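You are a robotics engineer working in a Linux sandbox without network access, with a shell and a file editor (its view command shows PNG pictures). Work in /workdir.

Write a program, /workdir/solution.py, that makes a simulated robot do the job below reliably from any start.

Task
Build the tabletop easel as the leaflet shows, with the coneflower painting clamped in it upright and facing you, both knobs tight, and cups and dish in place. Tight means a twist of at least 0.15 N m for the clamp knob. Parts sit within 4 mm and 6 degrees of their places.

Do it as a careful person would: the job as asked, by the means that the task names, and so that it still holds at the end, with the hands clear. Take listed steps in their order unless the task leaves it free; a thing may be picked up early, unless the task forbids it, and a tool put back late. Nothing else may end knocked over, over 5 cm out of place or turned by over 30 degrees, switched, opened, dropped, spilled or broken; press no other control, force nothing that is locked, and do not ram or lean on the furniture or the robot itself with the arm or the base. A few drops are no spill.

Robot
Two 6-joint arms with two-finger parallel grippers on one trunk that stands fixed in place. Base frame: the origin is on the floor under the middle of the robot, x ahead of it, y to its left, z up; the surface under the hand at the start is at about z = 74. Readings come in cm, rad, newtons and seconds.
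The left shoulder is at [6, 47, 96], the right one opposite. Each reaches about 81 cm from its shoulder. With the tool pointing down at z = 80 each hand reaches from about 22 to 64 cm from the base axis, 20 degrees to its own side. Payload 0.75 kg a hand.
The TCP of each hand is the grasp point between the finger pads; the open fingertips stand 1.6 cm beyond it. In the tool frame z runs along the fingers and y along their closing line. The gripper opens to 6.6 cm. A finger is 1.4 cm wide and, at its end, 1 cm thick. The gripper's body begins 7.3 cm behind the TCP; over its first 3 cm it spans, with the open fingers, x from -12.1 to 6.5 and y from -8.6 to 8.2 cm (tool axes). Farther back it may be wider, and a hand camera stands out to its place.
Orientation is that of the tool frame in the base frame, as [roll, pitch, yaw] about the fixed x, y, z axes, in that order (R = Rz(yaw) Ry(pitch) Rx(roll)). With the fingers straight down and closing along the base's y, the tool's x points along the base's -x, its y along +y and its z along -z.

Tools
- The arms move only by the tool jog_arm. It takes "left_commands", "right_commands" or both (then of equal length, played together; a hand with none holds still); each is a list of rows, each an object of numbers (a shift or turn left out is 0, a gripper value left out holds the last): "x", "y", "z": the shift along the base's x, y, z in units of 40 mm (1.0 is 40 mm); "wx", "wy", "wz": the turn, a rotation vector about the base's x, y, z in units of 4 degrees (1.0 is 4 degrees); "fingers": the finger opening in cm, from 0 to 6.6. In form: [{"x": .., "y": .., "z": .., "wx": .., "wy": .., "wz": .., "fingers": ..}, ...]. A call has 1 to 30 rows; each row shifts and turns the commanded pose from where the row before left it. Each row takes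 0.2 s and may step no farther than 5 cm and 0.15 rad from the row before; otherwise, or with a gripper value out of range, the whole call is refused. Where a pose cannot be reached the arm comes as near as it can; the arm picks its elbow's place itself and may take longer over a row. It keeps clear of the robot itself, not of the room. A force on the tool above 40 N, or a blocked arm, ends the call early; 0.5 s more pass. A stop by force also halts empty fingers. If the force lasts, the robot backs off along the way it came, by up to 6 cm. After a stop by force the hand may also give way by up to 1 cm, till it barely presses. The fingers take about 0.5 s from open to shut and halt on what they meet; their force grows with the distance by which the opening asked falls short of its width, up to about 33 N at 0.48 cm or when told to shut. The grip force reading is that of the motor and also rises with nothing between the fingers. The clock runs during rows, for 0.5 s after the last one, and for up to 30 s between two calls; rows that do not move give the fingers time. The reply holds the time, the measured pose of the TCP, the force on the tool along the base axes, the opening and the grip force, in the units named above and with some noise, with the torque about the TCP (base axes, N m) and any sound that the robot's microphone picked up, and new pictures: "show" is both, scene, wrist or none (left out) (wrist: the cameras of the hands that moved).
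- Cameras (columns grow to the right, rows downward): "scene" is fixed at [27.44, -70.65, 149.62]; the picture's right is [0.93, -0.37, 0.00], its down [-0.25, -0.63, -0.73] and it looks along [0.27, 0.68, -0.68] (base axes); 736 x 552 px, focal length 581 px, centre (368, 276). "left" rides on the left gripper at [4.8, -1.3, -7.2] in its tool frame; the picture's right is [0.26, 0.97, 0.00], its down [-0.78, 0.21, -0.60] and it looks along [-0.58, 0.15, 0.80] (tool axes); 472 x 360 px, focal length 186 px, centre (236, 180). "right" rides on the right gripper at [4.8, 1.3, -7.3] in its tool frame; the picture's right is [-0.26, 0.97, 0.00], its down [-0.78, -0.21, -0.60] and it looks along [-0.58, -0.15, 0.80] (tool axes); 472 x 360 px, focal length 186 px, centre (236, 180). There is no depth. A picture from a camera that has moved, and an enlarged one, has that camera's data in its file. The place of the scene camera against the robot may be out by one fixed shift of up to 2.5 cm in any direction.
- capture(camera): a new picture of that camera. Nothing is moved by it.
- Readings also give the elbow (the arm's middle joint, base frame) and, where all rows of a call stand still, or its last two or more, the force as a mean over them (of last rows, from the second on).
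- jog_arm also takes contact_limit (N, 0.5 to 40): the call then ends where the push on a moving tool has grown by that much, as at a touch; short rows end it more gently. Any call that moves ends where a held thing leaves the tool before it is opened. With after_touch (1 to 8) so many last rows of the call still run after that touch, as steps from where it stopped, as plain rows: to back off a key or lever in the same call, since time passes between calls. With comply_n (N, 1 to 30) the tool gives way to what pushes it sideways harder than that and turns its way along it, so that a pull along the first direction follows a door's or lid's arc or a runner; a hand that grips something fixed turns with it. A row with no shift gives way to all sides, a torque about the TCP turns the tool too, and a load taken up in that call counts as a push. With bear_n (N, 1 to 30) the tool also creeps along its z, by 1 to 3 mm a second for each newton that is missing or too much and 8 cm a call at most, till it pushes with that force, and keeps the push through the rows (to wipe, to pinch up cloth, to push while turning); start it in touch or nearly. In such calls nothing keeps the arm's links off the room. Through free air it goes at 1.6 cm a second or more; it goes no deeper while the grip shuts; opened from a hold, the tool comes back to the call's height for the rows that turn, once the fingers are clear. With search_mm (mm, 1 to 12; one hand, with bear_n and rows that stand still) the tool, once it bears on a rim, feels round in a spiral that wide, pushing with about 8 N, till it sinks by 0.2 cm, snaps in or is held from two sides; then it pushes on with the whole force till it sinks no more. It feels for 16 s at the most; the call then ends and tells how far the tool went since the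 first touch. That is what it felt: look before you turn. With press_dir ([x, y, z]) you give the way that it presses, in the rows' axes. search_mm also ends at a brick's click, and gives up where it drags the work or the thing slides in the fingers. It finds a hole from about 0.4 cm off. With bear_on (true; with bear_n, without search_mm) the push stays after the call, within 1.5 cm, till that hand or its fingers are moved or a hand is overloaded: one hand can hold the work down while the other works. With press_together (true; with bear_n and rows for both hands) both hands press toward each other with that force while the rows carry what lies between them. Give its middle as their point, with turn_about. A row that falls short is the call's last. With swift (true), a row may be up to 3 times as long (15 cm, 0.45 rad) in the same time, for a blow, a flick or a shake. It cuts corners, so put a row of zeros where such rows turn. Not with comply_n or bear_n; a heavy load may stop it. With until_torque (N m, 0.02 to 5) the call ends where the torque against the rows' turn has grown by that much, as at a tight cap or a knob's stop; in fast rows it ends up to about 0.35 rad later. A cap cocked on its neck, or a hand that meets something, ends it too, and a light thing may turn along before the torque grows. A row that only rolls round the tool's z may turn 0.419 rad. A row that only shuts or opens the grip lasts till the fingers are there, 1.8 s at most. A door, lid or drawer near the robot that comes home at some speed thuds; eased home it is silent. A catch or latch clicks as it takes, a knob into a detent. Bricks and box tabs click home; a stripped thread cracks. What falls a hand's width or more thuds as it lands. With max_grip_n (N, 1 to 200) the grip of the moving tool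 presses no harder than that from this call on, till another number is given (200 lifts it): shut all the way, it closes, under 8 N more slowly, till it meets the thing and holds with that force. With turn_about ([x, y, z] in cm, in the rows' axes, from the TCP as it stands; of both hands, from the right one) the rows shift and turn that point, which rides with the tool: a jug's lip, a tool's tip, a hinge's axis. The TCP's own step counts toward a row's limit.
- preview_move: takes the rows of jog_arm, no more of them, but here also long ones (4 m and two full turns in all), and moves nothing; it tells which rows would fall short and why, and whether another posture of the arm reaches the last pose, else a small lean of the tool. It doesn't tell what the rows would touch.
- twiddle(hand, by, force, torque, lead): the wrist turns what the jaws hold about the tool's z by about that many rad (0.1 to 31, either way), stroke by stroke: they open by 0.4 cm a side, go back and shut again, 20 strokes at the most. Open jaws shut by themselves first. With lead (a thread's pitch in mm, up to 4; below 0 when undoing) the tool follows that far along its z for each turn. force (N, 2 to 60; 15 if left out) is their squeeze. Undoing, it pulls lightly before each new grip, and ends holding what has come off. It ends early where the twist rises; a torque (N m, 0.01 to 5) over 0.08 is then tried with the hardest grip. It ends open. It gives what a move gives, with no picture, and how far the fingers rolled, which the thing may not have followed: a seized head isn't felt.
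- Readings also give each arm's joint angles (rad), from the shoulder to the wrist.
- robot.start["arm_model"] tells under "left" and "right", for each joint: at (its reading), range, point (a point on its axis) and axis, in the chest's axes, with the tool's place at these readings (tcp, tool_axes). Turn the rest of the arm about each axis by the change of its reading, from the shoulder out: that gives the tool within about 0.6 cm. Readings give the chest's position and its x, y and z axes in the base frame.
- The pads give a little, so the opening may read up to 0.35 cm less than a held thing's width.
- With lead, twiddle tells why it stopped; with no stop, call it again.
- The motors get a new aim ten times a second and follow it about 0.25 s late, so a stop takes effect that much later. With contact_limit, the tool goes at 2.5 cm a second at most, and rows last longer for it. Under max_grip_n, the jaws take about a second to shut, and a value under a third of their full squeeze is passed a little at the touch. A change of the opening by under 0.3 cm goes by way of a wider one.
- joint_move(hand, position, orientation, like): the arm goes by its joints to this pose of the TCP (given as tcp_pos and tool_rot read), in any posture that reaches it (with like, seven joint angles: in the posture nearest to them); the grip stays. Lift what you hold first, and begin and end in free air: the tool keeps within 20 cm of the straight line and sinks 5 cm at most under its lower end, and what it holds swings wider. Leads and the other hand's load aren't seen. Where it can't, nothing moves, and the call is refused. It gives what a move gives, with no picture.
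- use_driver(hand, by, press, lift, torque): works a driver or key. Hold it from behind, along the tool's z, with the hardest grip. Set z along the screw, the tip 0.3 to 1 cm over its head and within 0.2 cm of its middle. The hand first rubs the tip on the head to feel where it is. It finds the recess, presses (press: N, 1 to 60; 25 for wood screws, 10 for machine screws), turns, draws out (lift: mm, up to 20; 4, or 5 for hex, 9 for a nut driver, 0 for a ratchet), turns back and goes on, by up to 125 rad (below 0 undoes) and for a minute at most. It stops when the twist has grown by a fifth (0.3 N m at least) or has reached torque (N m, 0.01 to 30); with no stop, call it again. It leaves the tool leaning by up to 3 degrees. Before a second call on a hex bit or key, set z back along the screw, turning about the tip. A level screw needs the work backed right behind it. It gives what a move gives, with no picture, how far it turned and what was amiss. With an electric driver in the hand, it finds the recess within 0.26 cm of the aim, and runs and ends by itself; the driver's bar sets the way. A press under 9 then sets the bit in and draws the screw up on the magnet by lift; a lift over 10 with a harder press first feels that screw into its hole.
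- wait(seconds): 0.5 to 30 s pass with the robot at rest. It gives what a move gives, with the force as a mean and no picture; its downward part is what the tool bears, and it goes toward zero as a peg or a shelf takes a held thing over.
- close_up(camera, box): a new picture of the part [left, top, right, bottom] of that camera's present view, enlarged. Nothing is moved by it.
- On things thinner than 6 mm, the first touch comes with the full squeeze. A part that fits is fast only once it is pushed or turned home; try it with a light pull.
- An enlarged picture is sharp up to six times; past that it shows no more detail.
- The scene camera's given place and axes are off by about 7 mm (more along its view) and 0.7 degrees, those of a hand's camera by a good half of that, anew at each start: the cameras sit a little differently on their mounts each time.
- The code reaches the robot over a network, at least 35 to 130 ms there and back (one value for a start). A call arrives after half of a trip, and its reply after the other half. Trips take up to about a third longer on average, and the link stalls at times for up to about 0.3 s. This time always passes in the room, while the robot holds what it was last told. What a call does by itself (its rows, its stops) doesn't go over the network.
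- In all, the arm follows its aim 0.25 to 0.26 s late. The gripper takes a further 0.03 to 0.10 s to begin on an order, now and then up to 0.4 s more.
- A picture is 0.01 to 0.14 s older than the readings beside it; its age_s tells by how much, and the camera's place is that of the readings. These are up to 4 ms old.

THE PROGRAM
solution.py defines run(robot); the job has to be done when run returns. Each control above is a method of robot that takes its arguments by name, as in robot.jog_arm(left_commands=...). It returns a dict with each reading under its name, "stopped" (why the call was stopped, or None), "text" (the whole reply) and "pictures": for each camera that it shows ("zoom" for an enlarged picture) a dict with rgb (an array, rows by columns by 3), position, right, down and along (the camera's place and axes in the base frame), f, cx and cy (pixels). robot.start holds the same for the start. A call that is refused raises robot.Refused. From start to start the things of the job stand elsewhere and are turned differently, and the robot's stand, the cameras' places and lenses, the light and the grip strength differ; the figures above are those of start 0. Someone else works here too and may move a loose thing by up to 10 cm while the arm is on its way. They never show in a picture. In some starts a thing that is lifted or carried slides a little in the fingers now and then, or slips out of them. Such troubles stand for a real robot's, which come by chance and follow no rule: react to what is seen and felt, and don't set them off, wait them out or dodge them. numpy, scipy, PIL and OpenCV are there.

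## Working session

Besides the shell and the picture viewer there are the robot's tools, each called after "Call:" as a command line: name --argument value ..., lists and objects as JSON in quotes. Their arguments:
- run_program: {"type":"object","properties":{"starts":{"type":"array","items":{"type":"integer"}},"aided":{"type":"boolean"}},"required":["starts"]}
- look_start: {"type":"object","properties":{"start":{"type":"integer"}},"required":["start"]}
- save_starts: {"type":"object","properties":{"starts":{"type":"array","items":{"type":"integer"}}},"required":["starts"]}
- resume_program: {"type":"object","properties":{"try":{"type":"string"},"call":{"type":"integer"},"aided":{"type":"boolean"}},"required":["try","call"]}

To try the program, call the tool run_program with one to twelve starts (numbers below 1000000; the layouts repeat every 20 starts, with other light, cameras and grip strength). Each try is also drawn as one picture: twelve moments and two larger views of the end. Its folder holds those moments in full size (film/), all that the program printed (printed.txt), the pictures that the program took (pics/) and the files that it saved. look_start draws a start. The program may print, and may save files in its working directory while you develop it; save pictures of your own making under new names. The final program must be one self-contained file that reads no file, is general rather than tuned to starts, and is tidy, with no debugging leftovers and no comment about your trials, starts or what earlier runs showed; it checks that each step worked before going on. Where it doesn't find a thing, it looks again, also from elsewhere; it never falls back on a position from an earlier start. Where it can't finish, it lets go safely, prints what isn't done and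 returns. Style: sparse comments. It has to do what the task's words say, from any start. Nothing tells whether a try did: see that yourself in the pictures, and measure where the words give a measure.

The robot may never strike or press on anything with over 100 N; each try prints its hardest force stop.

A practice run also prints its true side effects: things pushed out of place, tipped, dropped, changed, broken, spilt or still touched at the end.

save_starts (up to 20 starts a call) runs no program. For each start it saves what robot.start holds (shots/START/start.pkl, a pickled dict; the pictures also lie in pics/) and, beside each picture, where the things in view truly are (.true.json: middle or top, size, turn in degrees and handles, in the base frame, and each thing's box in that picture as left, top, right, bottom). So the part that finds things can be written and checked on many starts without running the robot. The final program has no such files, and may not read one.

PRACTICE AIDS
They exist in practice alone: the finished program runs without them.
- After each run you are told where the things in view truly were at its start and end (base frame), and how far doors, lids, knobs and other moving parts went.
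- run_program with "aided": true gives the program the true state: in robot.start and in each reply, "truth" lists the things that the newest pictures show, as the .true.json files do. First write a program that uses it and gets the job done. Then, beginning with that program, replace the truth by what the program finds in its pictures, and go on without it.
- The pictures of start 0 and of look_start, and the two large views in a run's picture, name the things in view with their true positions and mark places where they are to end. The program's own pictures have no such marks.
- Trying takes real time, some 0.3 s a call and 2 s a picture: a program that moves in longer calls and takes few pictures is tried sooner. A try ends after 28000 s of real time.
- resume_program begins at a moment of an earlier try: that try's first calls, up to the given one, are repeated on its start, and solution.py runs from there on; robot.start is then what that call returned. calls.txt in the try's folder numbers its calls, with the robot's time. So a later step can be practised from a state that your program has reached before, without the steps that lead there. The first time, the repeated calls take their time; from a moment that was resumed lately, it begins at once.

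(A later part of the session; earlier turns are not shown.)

```bash
cd /workdir; cat src/a_geom.py src/b_parts.py src/e_arm.py
```

```text
"""Builds the tabletop easel. Lengths are in cm, poses are 4 x 4 matrices in a world tied to the board."""
import contextlib
import functools
import itertools

import cv2
import numpy as np
from numpy.linalg import inv, norm
from scipy.sparse.csgraph import dijkstra
from scipy.spatial import ConvexHull
from scipy.spatial.transform import Rotation

X, Y, Z = np.eye(3)
EYE = np.eye(4)
DEG = np.pi / 180
RANDOM = np.random.default_rng(0)
cv2.setNumThreads(1)


class Mishap(Exception):
    """A step did not work out and has to be tried again."""


class Stuck(Exception):
    """The job cannot be finished."""


# ---------------------------------------------------------------- geometry

def first(row):
    return row[0]


def unit(v):
    return np.asarray(v, float) / (norm(v, axis=-1, keepdims=True) + 1e-12)


def skew(v):
    return np.cross(np.eye(3), np.asarray(v, float)[..., None, :])


def rot(vec):
    angle = norm(vec, axis=-1)[..., None, None]
    k = skew(vec) / (angle + 1e-12)
    return np.eye(3) + np.sin(angle) * k + (1 - np.cos(angle)) * k @ k


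def rotvec(R):
    return Rotation.from_matrix(R[:3, :3]).as_rotvec()


def pose(p=(0, 0, 0), R=np.eye(3)):
    T = np.zeros(np.broadcast_shapes(np.shape(p)[:-1], R.shape[:-2]) + (4, 4))
    T[..., :3, :3], T[..., :3, 3], T[..., 3, 3] = R, p, 1
    return T


def shift(x=0.0, y=0.0, z=0.0):
    return pose(np.stack(np.broadcast_arrays(x, y, z), -1))


def turn(axis, degrees, about=np.zeros(3)):
    R = rot(unit(axis) * np.asarray(degrees)[..., None] * DEG)
    return pose(about - R @ np.asarray(about, float), R)


def facing(z, y):
    """The rotation with this z axis and its y axis as near as can be to y."""
    z = unit(z)
    x = unit(np.cross(y, z))
    return np.stack(np.broadcast_arrays(x, np.cross(z, x), z), -1)


def nudge(six):
    return pose(six[..., :3], rot(six[..., 3:]))


def offset(T):
    return np.r_[T[:3, 3], rotvec(T)]


def apply(T, points):
    points = np.asarray(points, float)
    return points @ T[..., :3, :3].swapaxes(-1, -2) + (T[..., None, :3, 3] if points.ndim > 1 else T[..., :3, 3])


def adjoint(T):
    A = np.zeros((6, 6))
    A[:3, :3] = A[3:, 3:] = T[:3, :3]
    A[:3, 3:] = skew(T[:3, 3]) @ T[:3, :3]
    return A


def apart(A, B):
    """Distance and angle in degrees between two poses."""
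    cosine = (np.sum(A[..., :3, :3] * B[..., :3, :3], (-1, -2)) - 1) / 2
    return norm(A[..., :3, 3] - B[..., :3, 3], axis=-1), np.arccos(np.clip(cosine, -1, 1)) / DEG


def between(a, b):
    return np.arccos(np.clip(np.sum(unit(a) * unit(b), -1), -1, 1)) / DEG


def blend(A, B, t):
    return A @ nudge(offset(inv(A) @ B) * np.asarray(t)[..., None])


def swing(a, b):
    """The smallest rotation that takes direction a to direction b."""
    return rot(unit(np.cross(a, b) + 1e-9 * np.cross(a, (0.6, 0.8, 0.1))) * between(a, b)[..., None] * DEG)


def heading(T):
    return np.arctan2(T[1, 0] - T[0, 1], T[0, 0] + T[1, 1]) / DEG


def box(xs, ys, zs):
    return np.array(list(itertools.product(xs, ys, zs)), float)


def prism(outline, zs):
    return np.array([(x, y, z) for x, y in outline for z in zs], float)


def lathe(profile, x=0.0, y=0.0, sides=24):
    angles = np.arange(sides) * 2 * np.pi / sides
    grow = 2 / (1 + np.cos(np.pi / sides))
    return np.array([(x + grow * r * np.cos(a), y + grow * r * np.sin(a), z) for r, z in profile for a in angles])


def octagon(hx, hy, cut):
    return [(sx * x, sy * y) for sx in (-1, 1) for sy in (-1, 1) for x, y in ((hx, hy - cut), (hx - cut, hy))]


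class Convex:
    def __init__(self, corners):
        hull = ConvexHull(corners)
        self.corners = corners[hull.vertices]
        planes = hull.equations[np.unique(hull.equations.round(5) + 0.0, axis=0, return_index=True)[1]]
        self.n, self.d = planes[:, :3], planes[:, 3]
        self.centre, self.half = (corners.min(0) + corners.max(0)) / 2, np.ptp(corners, axis=0) / 2
        self.radius = norm(corners - self.centre, axis=1).max()
        self.round = self.half[0] if len(planes) > 12 and np.isclose(*self.half[:2]) else 0.0
        edges = {}
        for i, (face, others) in enumerate(zip(hull.simplices, hull.neighbors)):
            for k, j in enumerate(others):
                n1, n2 = hull.equations[i, :3], hull.equations[j, :3]
                if n1 @ n2 < 0.9999:
                    edges[tuple(sorted(np.delete(face, k)))] = n1, n2
        self.edges = [(corners[a], corners[b], *edges[a, b]) for a, b in sorted(edges)]

    def depth(self, points):
        """Negative inside; outside, no more than the true distance."""
        return (points @ self.n.T + self.d).max(-1)

    def distance(self, points):
        """From the box or the cylinder that holds this solid."""
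        out = np.abs(points - self.centre) - self.half + (self.round, self.round, 0)
        flat = np.hypot(*np.maximum(out[:, :2], 0).T) + np.minimum(out[:, :2].max(1), 0) - self.round
        return np.hypot(np.maximum(flat, 0), np.maximum(out[:, 2], 0)) + np.minimum(np.maximum(flat, out[:, 2]), 0)

    def span(self, eye, rays):
        """Where the rays eye + t * ray enter and leave."""
        rate = rays @ self.n.T
        t = -(self.n @ eye + self.d) / np.where(np.abs(rate) < 1e-9, 1e-9, rate)
        return np.where(rate <= -1e-9, t, -np.inf).max(1), np.where(rate > -1e-9, t, np.inf).min(1)

    def balls(self):
        """Rows of centre and radius that fill the solid, and its corners."""
        r = self.half.min()
        grid = box(*(np.linspace(r - h, h - r, int(np.ceil(2 * (h - r) / max(1.5 * r, 1.3))) + 1) for h in self.half))
        corners = box(*[(-1, 1)] * 3) * (self.half - np.array((0.3, 0.3, 0)) * self.round)
        return np.vstack([np.c_[grid + self.centre, np.full(len(grid), r)], np.c_[corners + self.centre, np.zeros(8)]])


class Shape:
    """Convex solids less convex holes, with points along the edges that a camera may see."""

    def __init__(self, solids, holes=(), step=0.15, blur=0.02, keep=None, rough=False):
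        self.blur, self.rough = blur, rough
        self.solids, self.holes = [Convex(c) for c in solids], [Convex(c) for c in holes]
        self.corners = np.vstack([s.corners for s in self.solids])
        self.centre = (self.corners.min(0) + self.corners.max(0)) / 2
        self.radius = norm(self.corners - self.centre, axis=1).max()
        if step:
            self.trace_edges(step, keep)

    def trace_edges(self, step, keep):
        rows = []
        for piece in self.solids + self.holes:
            for a, b, n1, n2 in piece.edges:
                soft = n1 @ n2 > 0.6
                if not (soft and piece in self.holes):
                    count = int(norm(b - a) / step + 0.437) or 1
                    points = a + np.outer((np.arange(count) + 0.5) / count, b - a)
                    rows.append(np.c_[points, np.tile(np.r_[unit(b - a), n1, n2, soft], (count, 1))])
        rows = np.vstack(rows)
        P, along, n1 = rows[:, :3], rows[:, 3:6], rows[:, 6:9]
        ring = np.arange(12) * np.pi / 6 + 0.13
        filled = np.mean([self.inside(P + 0.02 * (np.cos(a) * n1 + np.sin(a) * np.cross(along, n1))) for a in ring], 0)
        rows = rows[np.where(rows[:, 12] > 0, filled < 0.55, np.abs(filled - 0.5) > 0.1) & (filled > 0) & (filled < 1)]
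        rows = rows[keep(rows[:, :3])] if keep else rows
        self.P, self.along, self.n1, self.n2 = np.split(rows[:, :12], 4, axis=1)
        self.soft = rows[:, 12] > 0

    def balls(self):
        return np.vstack([s.balls() for s in self.solids])

    def inside(self, points):
        hit = np.any([s.depth(points) < 0 for s in self.solids], 0)
        for hole in self.holes:
            hit &= hole.depth(points) > 0
        return hit

    def hides(self, eye, points):
        """Which points lie behind this shape as seen from eye (all in the shape's frame)."""
        rays = points - eye
        length = norm(rays, axis=1)
        rays = rays / length[:, None]
        hidden = np.zeros(len(points), bool)
        for solid in self.solids:
            to = solid.centre - eye
            near = np.flatnonzero(~hidden & (to @ to - (rays @ to) ** 2 < solid.radius ** 2))
            if len(near):
                t0, t1 = solid.span(eye, rays[near])
                t0, t1 = np.maximum(t0, 0.3), np.minimum(t1, length[near] - 0.01)
                near, t0, t1 = near[t1 > t0], t0[t1 > t0], t1[t1 > t0]
                through = t1 - t0
                for hole in self.holes if len(near) else ():
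                    h0, h1 = hole.span(eye, rays[near])
                    through -= np.maximum(np.minimum(h1, t1) - np.maximum(h0, t0), 0)
                hidden[near] = through > 0.02
        return hidden


class Body:
    """A frame that may carry a shape and ride on a parent."""

    def __init__(self, name, shape=None, local=EYE, parent=None):
        self.name, self.shape, self.local, self.parent = name, shape, local, parent

    @property
    def T(self):
        return self.local if self.parent is None else self.parent.T @ self.local

    @property
    def centre(self):
        return apply(self.T, self.shape.centre)

    def chain(self):
        return [self] + (self.parent.chain() if self.parent else [])

    def basis(self):
        """The twists, in its own axes, of its uncertain coordinates."""
        return np.eye(6)

    def move(self, step):
        self.local = self.local @ nudge(step)


def clearance(centres, radii, bodies, cap=3.0):
    """For each set of balls, how near it comes to the bodies."""
    flat, radii = centres.reshape(-1, 3), np.broadcast_to(radii, centres.shape[:-1]).ravel()
    gaps = np.full(len(flat), cap)
    if len(flat):
        low, high = (flat - radii[:, None] - cap).T.copy(), (flat + radii[:, None] + cap).T.copy()
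        lowest, highest = low.min(1), high.max(1)
        for body in bodies:
            T = body.T
            corners = apply(T, body.shape.corners)
            a, b = corners.min(0), corners.max(0)
            if np.all(a < highest) and np.all(b > lowest):
                near = np.flatnonzero((low[2] < b[2]) & (high[1] > a[1]) & (low[1] < b[1]) & (high[0] > a[0])
                                      & (low[0] < b[0]) & (high[2] > a[2]))
                local = (flat[near] - T[:3, 3]) @ T[:3, :3]
                for solid in body.shape.solids if len(near) else ():
                    gaps[near] = np.minimum(gaps[near], solid.distance(local) - radii[near])
    return gaps.reshape(centres.shape[:-1]).min(-1)


def hidden(eye, points, bodies):
    covered, rays = np.zeros(len(points), bool), unit(points - eye)
    for body in bodies:
        T = body.T
        to = apply(T, body.shape.centre) - eye
        near = np.flatnonzero(~covered & (to @ to - np.maximum(rays @ to, 0) ** 2 < body.shape.radius ** 2))
        if len(near):
            covered[near] = body.shape.hides((eye - T[:3, 3]) @ T[:3, :3], (points[near] - T[:3, 3]) @ T[:3, :3])
    return covered


# ---------------------------------------------------------------- what is known how well

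def spread(cm, degrees):
    """A pose covariance from one or three figures each for shift and turn."""
    return np.diag(np.r_[np.broadcast_to(cm, 3), np.broadcast_to(degrees, 3) * DEG] ** 2)


class Belief:
    """The joint covariance of all uncertain bodies: the arms' errors, the cameras' mounts and the parts."""

    def __init__(self):
        self.slots, self.P = {}, np.zeros((0, 0))

    def forget(self, body, cov, frame=None):
        if body not in self.slots:
            self.slots[body] = slice(len(self.P), len(self.P) + len(cov))
            self.P = np.pad(self.P, (0, len(cov)))
        self.P[self.slots[body]] = self.P[:, self.slots[body]] = 0
        self.loosen(body, cov, frame)

    def loosen(self, body, cov, frame=None):
        """Adds cov, given in the body's own axes or in those of a frame."""
        if frame is not None:
            to_body = adjoint(inv(body.T) @ frame)
            cov = to_body @ cov @ to_body.T
        self.P[self.slots[body], self.slots[body]] += cov

    def rates(self, body, other, frame):
        """How the body moves against the other, as a twist in frame, with each coordinate."""
        rates, back = np.zeros((6, len(self.P))), inv(frame)
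        mine, theirs = body.chain(), other.chain() if other else []
        for link in set(mine) ^ set(theirs):
            if link in self.slots:
                rates[:, self.slots[link]] = (1 if link in mine else -1) * adjoint(back @ link.T) @ link.basis()
        return rates

    def attach(self, body, parent):
        """Lets the body ride on another parent from now on."""
        change = np.eye(len(self.P))
        change[self.slots[body]] = self.rates(body, parent, body.T)
        self.P = change @ self.P @ change.T
        body.local, body.parent = (body.T if parent is None else inv(parent.T) @ body.T), parent

    def reframe(self, body, T):
        """Takes another frame in the body, at T in the present one."""
        change = np.eye(len(self.P))
        change[self.slots[body], self.slots[body]] = adjoint(inv(T))
        self.P, body.local = change @ self.P @ change.T, body.local @ T

    def move(self, step):
        for body, slot in self.slots.items():
            if step[slot].any():
                body.move(step[slot])

    def save(self):
        return self.P.copy(), [(body, dict(vars(body))) for body in self.slots]

    def restore(self, saved):
        self.P = saved[0].copy()
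        for body, state in saved[1]:
            vars(body).update(state)


# ---------------------------------------------------------------- the kit and the gripper
# Each part has x towards the easel's back, y to its left and z up, as it sits in the finished easel.

TABLE_Z, BOARD_Z = 74.0, 75.1
PLATE, SPAN, LEAN = 1.75, 5.5, 12.0
SOCKET, SHAFT, SHOULDER, STUD, PEG_HOLE = 3.65, 23.3, 23.55, 25.4, 6.5
FRAME = shift(2.19, 0, 2.24) @ turn(Y, LEAN)
SIDES = (1, -1)


def socket_block(y):
    top = apply(FRAME, box((-1.49, 1.49), (y - 1.785, y + 1.785), (SOCKET,)))
    return np.vstack([top, top - np.outer(top[:, 2] - PLATE, FRAME[:3, 2] / FRAME[2, 2])])


def bar(xs, zs, half=8.8):
    return box(xs, (-half, half), zs)


def slots():
    return [box((-0.77, 0.77), (s * SPAN - 1.07, s * SPAN + 1.07), (0, 1.6)) for s in SIDES]


RESTS = ([box((-9.5, -2.5), (y - 0.39, y + 0.39), (0, 1.4)) for y in (28.72, 36.72)]
         + [box((x - 0.39, x + 0.39), (13.4, 21.4), (0, 0.8)) for x in (-10, 5)]
         + [box((-3.9, -1.72), (y - 0.39, y + 0.39), (0, 1.2)) for y in (-16, -31)]
         + [box((11.7, 13.5), (s * 3.5 - 0.9, s * 3.5 + 0.9), (0, 2.2)) for s in SIDES])
SHAPES = {
    'board': Shape([box((-16.5, 16.5), (-42, 42), (TABLE_Z - BOARD_Z, 0))], step=0.4, blur=0.2),
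    'rests': Shape(RESTS, [lathe([(0.33, 0.5), (0.33, 2.2)], 12.6, s * 3.5) for s in SIDES], blur=0.05),
    'leaflet': Shape([box((0, 0.3), (-21, 21), (0, 29.7))], step=0.5, blur=0.2),
    'base': Shape([box((-9.65, 9.65), (-10.5, 10.5), (0, PLATE))] + [socket_block(s * SPAN) for s in SIDES],
< truncated lines 387-493 >
...ir limits."""
    bracket = np.maximum(-np.cos(q[..., 5]) * np.sign(q[..., 4]), 0)
    return np.nan_to_num(np.min([2.2 - np.abs(q[..., 0]), 1.24 - np.abs(q[..., 1]), q[..., 2] - 0.36, 2.75 - q[..., 2],
                                 3.0 - np.abs(q[..., 3]), 3.0 - np.abs(q[..., 5]), q[..., 4] + 1.8,
                                 2.1 - 0.45 * bracket - np.abs(q[..., 4])], 0), nan=-1)


def sag(q):
    """By how much each joint comes to rest short of its aim under the arm's weight."""
    frames = joint_frames(q)
    weights = ((1, apply(frames[1], (2, 0, 20)), 0.078), (2, apply(frames[2], (13, 0, 0)), 0.074),
               (5, apply(frames[6], (-1, 0, -11)), 0.088))
    moments = [sum(w * np.cross(p - frames[j][..., :3, 3], Z) for link, p, w in weights if link >= j) for j in range(6)]
    return GIVE * np.stack([np.sum(moments[j] * (frames[j][..., :3, :3] @ AXES[j]), -1) for j in range(6)], -1)


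def joint_twists(frames):
    back = inv(frames[6])
    return np.array([adjoint(back @ f)[:, 3:] @ axis for f, axis in zip(frames, AXES)]).T


def as_rows(aims):
    T = joint_frames(np.array(aims))[6]
    steps = [np.r_[(b - a)[:3, 3] / 4, rotvec(b @ inv(a)) / DEG / 4] for a, b in zip(T, T[1:])]
    shares = [int(max(norm(step[:3]) / 1.2, norm(step[3:]) / 2.1)) + 1 for step in steps]
    return [dict(zip(('x', 'y', 'z', 'wx', 'wy', 'wz'), map(float, step / n))) for step, n in zip(steps, shares) for _ in range(n)]


class Hand(Body):
    """The tool's frame: the joints' readings with a fixed and a wandering error for each."""

    def __init__(self, name, shape, shoulder):
        super().__init__(name, shape, parent=shoulder)
        self.q, self.trim = np.zeros(6), np.zeros(12)

    @property
    def error(self):
        return self.trim[:6] + self.trim[6:]

    def basis(self):
        return self.twists

    def move(self, step):
        self.trim = self.trim + step
        self.frames = joint_frames(self.q + self.error)
        self.local, self.twists = self.frames[6], np.tile(joint_twists(self.frames), 2)


class Arm:
    def __init__(self, robot, belief, side, trunk):
        self.robot, self.belief, self.side, self.name = robot, belief, side, 'left' if side > 0 else 'right'
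        self.signs = np.array([-side, 1, 1, -side, 1, -side])
        self.root = shift(6, 47 * side, 96)
        self.shoulder = Body('shoulder', local=self.root, parent=trunk)
        self.hand = Hand(self.name + ' hand', gripper_shape(side), self.shoulder)
        self.camera = Body(self.name + ' camera', local=MOUNTS[side], parent=self.hand)
        self.tips = [Body('finger', TIPS[s], parent=self.hand) for s in SIDES]
        self.fingers = [Body('finger', FINGERS[s], parent=self.hand) for s in SIDES]
        self.links = [Body('link', shape, parent=self.shoulder) for shape in (UPPER_ARM, FOREARM)]
        self.body_balls = np.vstack([self.hand.shape.balls() + (0, 0, 0, 0.5), WRIST_BALLS])
        belief.forget(self.shoulder, spread(0.3, 0.3))
        belief.forget(self.hand, np.diag(np.r_[np.array([0.7, 0.7, 0.7, 2.5, 2.5, 2.5]) * DEG, WANDER] ** 2))
        belief.forget(self.camera, spread(0.3, 0.45))
        self.read(robot.start)
        self.held, self.home, self.target, self.aim = None, None, None, self.q + sag(self.q)

    @property
    def q(self):
        return self.hand.q

    @property
    def T(self):
        return self.hand.T

    @property
    def origin(self):
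        """Where the next path begins: while the arm presses on something, where it is trying to get to."""
        return self.q if self.target is None else self.target

    @property
    def bodies(self):
        return [self.hand] + self.fingers + self.links

    def bodies_at(self, q, gap=OPEN):
        frames = [self.shoulder.T @ f for f in joint_frames(q + self.hand.error)]
        poses = [frames[6]] + [frames[6] @ shift(y=s * gap / 2) for s in SIDES] + frames[1:3]
        return [Body(body.name, body.shape, T) for body, T in zip(self.bodies, poses)]

    def read(self, reply):
        q = np.delete(reply[self.name + '_joint angles'], 2) * self.signs
        tool = pose(reply[self.name + '_tcp_pos'], Rotation.from_euler('xyz', reply[self.name + '_tool_rot']).as_matrix())
        frames, weight = joint_frames(q), np.array([0.07, 0.07, 0.07, 1, 1, 1])
        J = joint_twists(frames) * weight[:, None]
        q = q + np.linalg.solve(J.T @ J + np.eye(6), J.T @ (weight * offset(inv(self.root @ frames[6]) @ tool)))
        self.gap, self.force = reply[self.name + '_finger_gap'], np.array(reply[self.name + '_force'])
        self.torque, self.time = np.array(reply[self.name + '_wrist_torque']), reply['time_s']
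        kept = np.r_[np.ones(6), np.full(6, np.exp(-norm(q - self.q) / 0.15))]
        slot, P = self.belief.slots[self.hand], self.belief.P
        P[slot] *= kept[:, None]
        P[:, slot] *= kept
        P[slot, slot] += np.diag((1 - kept ** 2) * np.r_[WANDER, WANDER] ** 2)
        self.hand.q = q
        self.hand.move((kept - 1) * self.hand.trim)
        for s, tip, finger in zip(SIDES, self.tips, self.fingers):
            tip.local = finger.local = shift(y=s * self.gap / 2)
        self.links[0].local, self.links[1].local = self.hand.frames[1:3]

    def fk(self, q):
        return self.shoulder.T @ joint_frames(q + self.hand.error)[6]

    def ik(self, T):
        return joint_angles(inv(self.shoulder.T) @ T) - self.hand.error

    def hand_balls(self, gap):
        """Balls round the hand, in the tool's frame."""
        gap = np.asarray(gap, float)[..., None, None]
        fingers = [FINGER_BALLS * (1, s, 1, 1) + gap * (0, s / 2, 0, 0) for s in SIDES]
        return np.concatenate(fingers + [self.body_balls + 0 * gap], -2)

    def room(self, q, gap, bodies, load=None):
        """How near the arm comes to the bodies at each q; load is a held part's balls in the tool's frame."""
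        frames = [self.shoulder.T @ f for f in joint_frames(q + self.hand.error)]
        groups = [(frames[6], self.hand_balls(gap)), (frames[2], FOREARM_BALLS)] + ([] if load is None else [(frames[6], load)])
        centres = np.concatenate([apply(T, balls[..., :3]) for T, balls in groups], -2)
        radii = np.concatenate([np.broadcast_to(balls[..., 3], T.shape[:-2] + balls.shape[-2:-1]) for T, balls in groups], -1)
        elbow = clearance(apply(frames[1], 30 * Z)[..., None, :], 5.5, [body for body in bodies if body.shape is ROOM])
        return np.minimum(clearance(centres, radii, bodies), elbow)

    def load(self):
        if self.held:
            balls = self.held.shape.balls()
            return np.c_[apply(self.held.local, balls[:, :3]), balls[:, 3]]

    def reach(self, tracks, gap, bodies, least=0.0):
        """For tracks of hand poses (N, W, 4, 4): the cost of each, infinite where it won't do, and its joint angles."""
        q = self.ik(tracks)
        spare = np.minimum(leeway(q), np.abs(q[..., 4]) - 0.12).min(1)
        jump = np.abs(np.diff(q, axis=1, prepend=q[:, :1])).max((1, 3))
        cost = np.where((spare > 0.03) & (jump < 1.0), 0.12 / np.maximum(spare, 0.03) + jump + 1.5 * (q[:, 0, :, 4] < 0)
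                        + 0.1 * np.abs(q[:, 0, :, 3]) ** 2 + 0.03 * np.abs(q[:, 0, :, 5]) ** 2, np.inf)
        q, cost = q[np.arange(len(q)), :, cost.argmin(1)], cost.min(1)
        gap, room = np.broadcast_to(gap, cost.shape), np.full(len(cost), 3.0)
        for w in range(q.shape[1]):
            ok = np.isfinite(cost) & (room > least)
            room[ok] = np.minimum(room[ok], self.room(q[ok, w], gap[ok], bodies))
        return np.where(room > least, cost + 0.25 / (np.maximum(room - least, 0) + 0.15), np.inf), q

    def route(self, goal, bodies):
        """A path to the joint angles goal that keeps clear of the bodies, by a lazily checked road map."""
        load, ends = self.load(), np.array([self.q, goal])
        near = np.minimum(self.room(ends, self.gap, bodies, load) - 0.1, 1.5)
        up = self.held.local[:3, 2] if self.held and self.held.name in ('cup', 'dish') else None
        level = 0 if up is None else min((self.fk(ends)[:, 2, :3] @ up).min() - 0.05, 0.8)
        bent = 0.1 if ends[:, 4].min() > 0.1 else -np.inf

        def free(q):
            away = norm((q[:, None] - ends) * PACE, axis=-1)
            ok = (leeway(q) > min(0, leeway(ends).min() - 0.01)) & (q[:, 4] > bent)
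            ok &= up is None or self.fk(q)[:, 2, :3] @ up > level
            ok[ok] = self.room(q[ok], self.gap, bodies, load) > np.minimum((near + 1.5 * away).min(1), 1.5)[ok]
            return ok

        def passable(a, b):
            q = np.linspace(a, b, int(norm((b - a) * PACE) / 0.08) + 2)
            return free(q[::5]).all() and free(q).all()

        if passable(*ends):
            return [goal]
        for noise in (0.25, 0.5, 0.9, 0.35, 0.7, 1.2):
            T = self.fk(ends)[:, None]
            lifted = self.ik(np.concatenate([shift(z=np.array([4, 9, 16])) @ T, T @ shift(z=np.array([-4, -9, -14]))], 1))
            mixed = ends[0] + np.clip(RANDOM.uniform(-0.2, 1.2, (500, 1)), 0, 1) * (ends[1] - ends[0])
            mixed += RANDOM.normal(size=(500, 6)) * noise * (0.6, 0.7, 0.7, 1, 1, 1) - (0, 0.8 * noise, 0, 0, 0, 0)
            nodes = np.vstack([lifted.reshape(-1, 6), mixed[:160 if up is None else 500]])
            nodes = np.vstack([ends, nodes[free(nodes)][:140]])
            lengths = norm((nodes[:, None] - nodes) * PACE, axis=-1)
            lengths, checked = lengths + 0.25 * lengths ** 1.5 + 0.6, set()
            lengths[0, 1] = lengths[1, 0] = 0
            for _ in range(150):
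                before, path = dijkstra(lengths, indices=0, return_predecessors=True)[1], [1]
                while path[0] > 0:
                    path.insert(0, before[path[0]])
                if path[0] < 0:
                    break
                for a, b in zip(path, path[1:]):
                    if (a, b) not in checked and not passable(nodes[a], nodes[b]):
                        lengths[a, b] = lengths[b, a] = 0
                        break
                    checked.add((a, b))
                else:
                    return list(nodes[path[1:]])
        raise Mishap('no clear way for the %s arm' % self.name)

    def line(self, poses, whole=True):
        """Joint angles along straight lines of the hand through these poses, or as far as the arm can follow them."""
        path = [self.origin]
        for T in np.reshape(poses, (-1, 4, 4)):
            here = self.fk(path[-1])
            count = int(max(apart(here, T)[0], apart(here, T)[1] / 4)) + 1
            for q in self.ik(blend(here, T, np.arange(1, count + 1) / count)):
                q = q[np.argmin(np.nan_to_num(norm(q - path[-1], axis=1), nan=9))]
                if leeway(q) < -0.05 or np.abs(q - path[-1]).max() > 0.6:
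                    if whole:
                        raise Mishap('the %s arm cannot follow a line' % self.name)
                    return path
                path.append(q)
        return path[1:]

    def aims(self, path, step):
        """Aims for the joints, row by row, that lead them along the path by their sag and friction."""
        knots = np.array([self.origin] + list(path))
        fine = np.vstack([np.linspace(a, b, int(np.abs(b - a).max() / 0.02) + 1, endpoint=False)
                          for a, b in zip(knots, knots[1:])] + [knots[-1]])
        T = joint_frames(fine)[6]
        cm, degrees = apart(T[1:], T[:-1])
        run = np.r_[0, np.cumsum(np.max([cm, degrees / 2.2, np.abs(np.diff(fine, axis=0)).max(1) * 20], 0) + 1e-6)]
        ramp = np.minimum(np.arange(1, 600) * 0.34, 1) * step
        count = next(n for n in range(1, 600) if np.minimum(ramp[:n], ramp[n - 1::-1]).sum() >= run[-1])
        marks = np.r_[0, 0, np.cumsum(np.minimum(ramp[:count], ramp[count - 1::-1]))]
        q = np.stack([np.interp(marks * run[-1] / marks[-1], run, column) for column in fine.T], 1)
        lead = self.aim - sag(self.origin) - self.origin
        excess = lead - np.clip(lead, -PLAY, PLAY)
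        leads = [lead - excess + np.clip(0.35 * excess, -0.002, 0.002)]
        for moving in np.diff(q[1:], axis=0)[np.r_[0, 0:count]]:
            leads.append(np.where(np.abs(moving) > 1e-5, np.sign(moving) * PLAY, np.clip(leads[-1], -PLAY, PLAY)))
        return q + sag(q) + leads

    def send(self, rows, **options):
        reply = self.robot.jog_arm(**{self.name + '_commands': rows}, **options)
        for arm in self.pair:
            arm.read(reply)
        if reply['stopped']:
            self.aim, self.target = self.q, None
            raise Mishap(reply['stopped'])
        return reply

    def drive(self, aims, fingers=None, target=None, **limits):
        """Plays the aims, of which the first is the present one."""
        rows, self.aim, self.target = as_rows(aims) + [{}], aims[-1], target
        if fingers is not None:
            rows[0]['fingers'] = float(np.clip(fingers, 0, OPEN))
        for part in np.array_split(rows, (len(rows) + 29) // 30):
            self.send(list(part), **limits)

    def follow(self, path, step=3.2, fingers=None, pressing=False, **limits):
        self.drive(self.aims(path, step), fingers, path[-1] if pressing else None, **limits)

    def settle(self, T, within=0.08, point=np.zeros(3), free=np.zeros(3), tries=6):
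        """Brings a point of the tool to its place for the pose T, any error along the direction free counting less."""
        for _ in range(tries):
            error = apply(self.T, point) - apply(T, point)
            if norm(error - 0.7 * free * (free @ error)) < within and apart(self.T, T)[1] < 8 * within:
                break
            q = self.line(T)[-1]
            aims = self.aims([np.where(np.abs(q - self.q) * PACE > 0.0012, q, self.q)], 1.5)
            # The controller passes over small changes of aim; a brief roll makes it take up the last one.
            self.drive(np.vstack([aims[:-1], aims[-1] - np.copysign((0, 0, 0, 0, 0, 0.02), aims[-1] - self.q), aims[-1]]))

    def slide(self, poses, step=1.5, **options):
        self.follow(self.line(poses), step, **options)

    def touch_down(self, T):
        """Sets the fingertips down on what is under them at T, and leaves them bearing on it."""
        self.settle(shift(z=0.5) @ T, 0.15, PAD)
        self.slide(shift(z=-0.3) @ T, 0.7, pressing=True)
        log('   touch down',(self.T - T)[:3,3],self.force) #DEV

    def draw_back(self, cm=5.0, first_step=EYE):
        """Draws the hand back along its fingers, after a first step in the world's axes."""
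        self.target = None
        self.follow(self.line(first_step @ self.T @ shift(z=np.array((0, -cm))), False), 1.5)

    def twist(self, T):
        """The torque on the tool about the z axis of T, in N m."""
        return (self.torque + np.cross((self.T - T)[:3, 3] / 100, self.force)) @ T[:3, 2]

    def grip(self, gap, force=None):
        self.send([{'fingers': float(np.clip(gap, 0, OPEN))}], **({'max_grip_n': force} if force else {}))
```

```bash
cd /workdir; cat src/b_parts.py; sed -n 1,52p src/e_arm.py
```

```text
# ---------------------------------------------------------------- the kit and the gripper
# Each part has x towards the easel's back, y to its left and z up, as it sits in the finished easel.

TABLE_Z, BOARD_Z = 74.0, 75.1
PLATE, SPAN, LEAN = 1.75, 5.5, 12.0
SOCKET, SHAFT, SHOULDER, STUD, PEG_HOLE = 3.65, 23.3, 23.55, 25.4, 6.5
FRAME = shift(2.19, 0, 2.24) @ turn(Y, LEAN)
SIDES = (1, -1)


def socket_block(y):
    top = apply(FRAME, box((-1.49, 1.49), (y - 1.785, y + 1.785), (SOCKET,)))
    return np.vstack([top, top - np.outer(top[:, 2] - PLATE, FRAME[:3, 2] / FRAME[2, 2])])


def bar(xs, zs, half=8.8):
    return box(xs, (-half, half), zs)


def slots():
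    return [box((-0.77, 0.77), (s * SPAN - 1.07, s * SPAN + 1.07), (0, 1.6)) for s in SIDES]


RESTS = ([box((-9.5, -2.5), (y - 0.39, y + 0.39), (0, 1.4)) for y in (28.72, 36.72)]
         + [box((x - 0.39, x + 0.39), (13.4, 21.4), (0, 0.8)) for x in (-10, 5)]
         + [box((-3.9, -1.72), (y - 0.39, y + 0.39), (0, 1.2)) for y in (-16, -31)]
         + [box((11.7, 13.5), (s * 3.5 - 0.9, s * 3.5 + 0.9), (0, 2.2)) for s in SIDES])
SHAPES = {
    'board': Shape([box((-16.5, 16.5), (-42, 42), (TABLE_Z - BOARD_Z, 0))], step=0.4, blur=0.2),
    'rests': Shape(RESTS, [lathe([(0.33, 0.5), (0.33, 2.2)], 12.6, s * 3.5) for s in SIDES], blur=0.05),
    'leaflet': Shape([box((0, 0.3), (-21, 21), (0, 29.7))], step=0.5, blur=0.2),
    'base': Shape([box((-9.65, 9.65), (-10.5, 10.5), (0, PLATE))] + [socket_block(s * SPAN) for s in SIDES],
                  [apply(FRAME @ shift(y=s * SPAN), bar((-0.72, 0.72), (0, SOCKET), 1.02)) for s in SIDES]
                  + [lathe([(2.19, PLATE - 0.7), (2.19, PLATE)], -6.365, s * 7.21) for s in SIDES]
                  + [bar((-8.65, -4.08), (PLATE - 0.7, PLATE), 3.39)]),
    'upright': Shape([np.vstack([bar((-0.69, 0.69), (0, SHAFT), 0.99), bar((-0.48, 0.48), (SHOULDER,), 0.78)]),
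                      lathe([(0.285, SHOULDER), (0.285, STUD)], sides=12)],
                     [apply(shift(z=PEG_HOLE) @ turn(Y, 90), lathe([(0.33, -0.7), (0.33, 0.7)], sides=16))], step=0.1),
    'peg': Shape([lathe([(0.62, 0), (0.7, 0.08), (0.7, 1.42), (0.62, 1.5)]),
                  lathe([(0.17, -2), (0.285, -1.82), (0.285, 0)], sides=16)], step=0.06),
    'ledge': Shape([bar((-3.6, 1.5), (0, 1.6)), bar((-3.6, -3.15), (1.6, 2.28)), bar((-1.9, -1.45), (1.6, 2.28))], slots()),
    'painting': Shape([bar((-0.2, 0.2), (0, 11), 8)]),
    'clamp': Shape([bar((-1.9, 1.5), (0, 1.6)), bar((-1.9, -1.45), (-0.7, 0))], slots()),
    'rail': Shape([bar((-1.2, 1.2), (0, 1.2), 7.5)], [lathe([(0.39, 0), (0.39, 1.2)], 0, s * SPAN, 16) for s in SIDES]),
    'knob': Shape([lathe([(1.25, 0.42), (1.34, 0.52), (1.34, 1.5), (1.25, 1.6)]), lathe([(0.75, 0), (0.75, 0.42)])],
                  [lathe([(0.32, 0), (0.32, 1.6)], sides=16)], step=0.1, blur=0.055, rough=True),
    'cup': Shape([lathe([(1.9, 0), (2.1, 0.2), (2.1, 3.6)])], [lathe([(1.95, 0.3), (1.95, 3.6)])], blur=0.05),
    'dish': Shape([np.vstack([prism(octagon(2.2, 3.3, 0.3), (0.15, 1.62)), prism(octagon(2.07, 3.17, 0.26), (0, 1.75))])],
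                  [box((-1.9, 1.9), (-3, 3), (0.3, 1.75))], blur=0.07,
                  keep=lambda P: (np.abs(P[:, :2]) > (2, 3.1)).any(1) ^ (P[:, 2] > 1.74)),
}


def tip_shape(side):
    """The edges of a finger that the hand's own camera sees."""
    wedge = np.vstack([box((-0.21, 0.815), (0.02, 0.08), (1.56,)), box((-2.51, 2.07), (0.636, 3.13), (-5,))])
    window = np.vstack([box((0.173,), (0.188, 0.932), (-0.265,)), box((-1.5, 1.136), (0.633, 3.133), (-5,))])

    def telling(P):
        inner = side * P[:, 1] < 0.04 + 0.094 * (1.56 - P[:, 2])
        near = P[:, 0] > 0.77 + 0.191 * (1.56 - P[:, 2])
        return (P[:, 2] > np.where(P[:, 0] < 0.17, -4.6, np.where(inner, -3.2, -2))) & (inner | near)

    return Shape([wedge * (1, side, 1)], [window * (1, side, 1)], step=0.08, keep=telling)


def finger_section(back):
    return box((-max(0.7, 0.25 + 0.36 * back), 0.7 + 0.22 * back + 0.9 * (back > 6)),
               (0.08 * min(back, 6.5) * (back > 2), np.clip(0.1 + 0.47 * back, 1, 3.2)), (1.6 - back,))


def gripper_shape(side):
    return Shape([box((-2.3, 2.3), (-7, 7), (-10, -7.5)), box((-2, 2), (-8.3, 8.3), (-10.3, -9)),
                  box((-3.1, 3.1), (-3.9, 3.9), (-17, -7.8)), box((-12.1, -3), (-2.3, 2.3), (-14, -7.6)),
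                  box((3, 6.5), (-2.7 * side, 0.1 * side), (-10, -7.4)), box((-2.7, 2.7), (-2.7, 2.7), (-23, -17))], step=None)


PAD = np.array((0, 0, 1.0))
CUTS = (0, 0.9, 1.9, 2.9, 4, 5.6, 7.2)
TIPS = {s: tip_shape(s) for s in SIDES}
FINGERS = {s: Shape([np.vstack([finger_section(a), finger_section(b)]) * (1, s, 1) for a, b in zip(CUTS, CUTS[1:])], step=None)
           for s in SIDES}
FINGER_BALLS = np.array([(*corner, 0) for back in CUTS for corner in finger_section(back)]
                        + [(*finger_section(b).mean(0), 0.2 * b) for b in (1.1, 2, 3.2, 4.7, 6.4)])
WRIST_BALLS = np.array([(0, 0, -20, 4.6)])
FOREARM_BALLS = np.array([(x, 0, 0, 4.8) for x in range(2, 30, 5)])
UPPER_ARM = Shape([box((-3, 7), (-4, 4), (0, 33))], step=None)
FOREARM = Shape([box((-3, 17), (-4.3, 4.3), (-3, 3)), box((17, 32), (-3.4, 3.4), (-2.8, 2.8))], step=None)
MOUNTS = {1: nudge(np.array((4.8, -1.3, -7.33, -0.5445, -0.4177, 1.2643))),
          -1: nudge(np.array((4.8, 1.3, -7.33, -0.4497, -0.5806, 1.759)))}
TRUNK = Shape([box((-30, 18), (-62, 62), (0, 84.5)), box((-30, -4), (-32, 32), (84, 160))], step=None)
TABLE = Shape([box((-20.7, 46), (-70, 70), (-9, TABLE_Z - BOARD_Z))], step=None)
ROOM = Shape([box((-60, 46), (72, 90), (-9, 90)), box((26, 46), (-70, 70), (44, 90))], step=None)


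# ---------------------------------------------------------------- the arms

AXES = (Z, Y, Y, X, Y, X)
LINKS = (EYE, EYE, shift(5.955, 0, 30) @ turn(Y, -90), shift(30), EYE, EYE)
FLANGE = shift(19.97) @ turn(Y, 90)
PLAY = np.array([1.5, 12.5, 6.5, 2.5, 3.5, 2.0]) * 1e-3
GIVE = np.array([0, 2.6, 2.0, 9.0, 8.0, 0]) * 1e-3
WANDER = np.array([0.9, 0.9, 1.0, 1.5, 1.5, 1.2]) * 1e-3
PACE = np.array([3.0, 3.0, 2.5, 1.0, 1.2, 0.8])
OPEN = 6.6


def spin(axis, angles):
    i, j = (np.argmax(axis) + 1) % 3, (np.argmax(axis) + 2) % 3
    T = np.tile(EYE, np.shape(angles) + (1, 1))
    T[..., i, i] = T[..., j, j] = np.cos(angles)
    T[..., j, i], T[..., i, j] = np.sin(angles), -np.sin(angles)
    return T


def joint_frames(q):
    """The frames of the six joints and of the tool, from the shoulder."""
    frames = [EYE]
    for j in range(6):
        frames.append(frames[-1] @ LINKS[j] @ spin(AXES[j], q[..., j]))
    return frames[1:] + [frames[-1] @ FLANGE]


def joint_angles(T):
    """Both wrist postures that put the tool at T, from the shoulder; NaN where it is out of reach."""
    wrist, upper = T[..., :3, 3] - 19.97 * T[..., :3, 2], np.hypot(5.955, 30)
    cosine = (np.sum(wrist ** 2, -1) - upper ** 2 - 900) / (60 * upper)
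    bend = np.arccos(np.where(np.abs(cosine) < 1, cosine, np.nan))
    yaw, kink = np.arctan2(wrist[..., 1], wrist[..., 0]), np.arctan2(5.955, 30)
    lift = (np.arctan2(norm(wrist[..., :2], axis=-1), wrist[..., 2]) - kink
            - np.arctan2(30 * np.sin(bend), upper + 30 * cosine))
    M = (spin(Z, yaw) @ spin(Y, lift + bend + kink - np.pi / 2)).swapaxes(-1, -2) @ T @ spin(Y, -np.pi / 2)
    pitch = np.arccos(np.clip(M[..., 0, 0], -1, 1))
    return np.stack([np.stack([yaw, lift, bend + kink, np.arctan2(s * M[..., 1, 0], -s * M[..., 2, 0]), s * pitch,
                               np.arctan2(s * M[..., 0, 1], s * M[..., 0, 2])], -1) for s in (1, -1)], -2)


def leeway(q):
    """How far the joints are from their limits."""
    bracket = np.maximum(-np.cos(q[..., 5]) * np.sign(q[..., 4]), 0)
    return np.nan_to_num(np.min([2.2 - np.abs(q[..., 0]), 1.24 - np.abs(q[..., 1]), q[..., 2] - 0.36, 2.75 - q[..., 2],
                                 3.0 - np.abs(q[..., 3]), 3.0 - np.abs(q[..., 5]), q[..., 4] + 1.8,
                                 2.1 - 0.45 * bracket - np.abs(q[..., 4])], 0), nan=-1)
```

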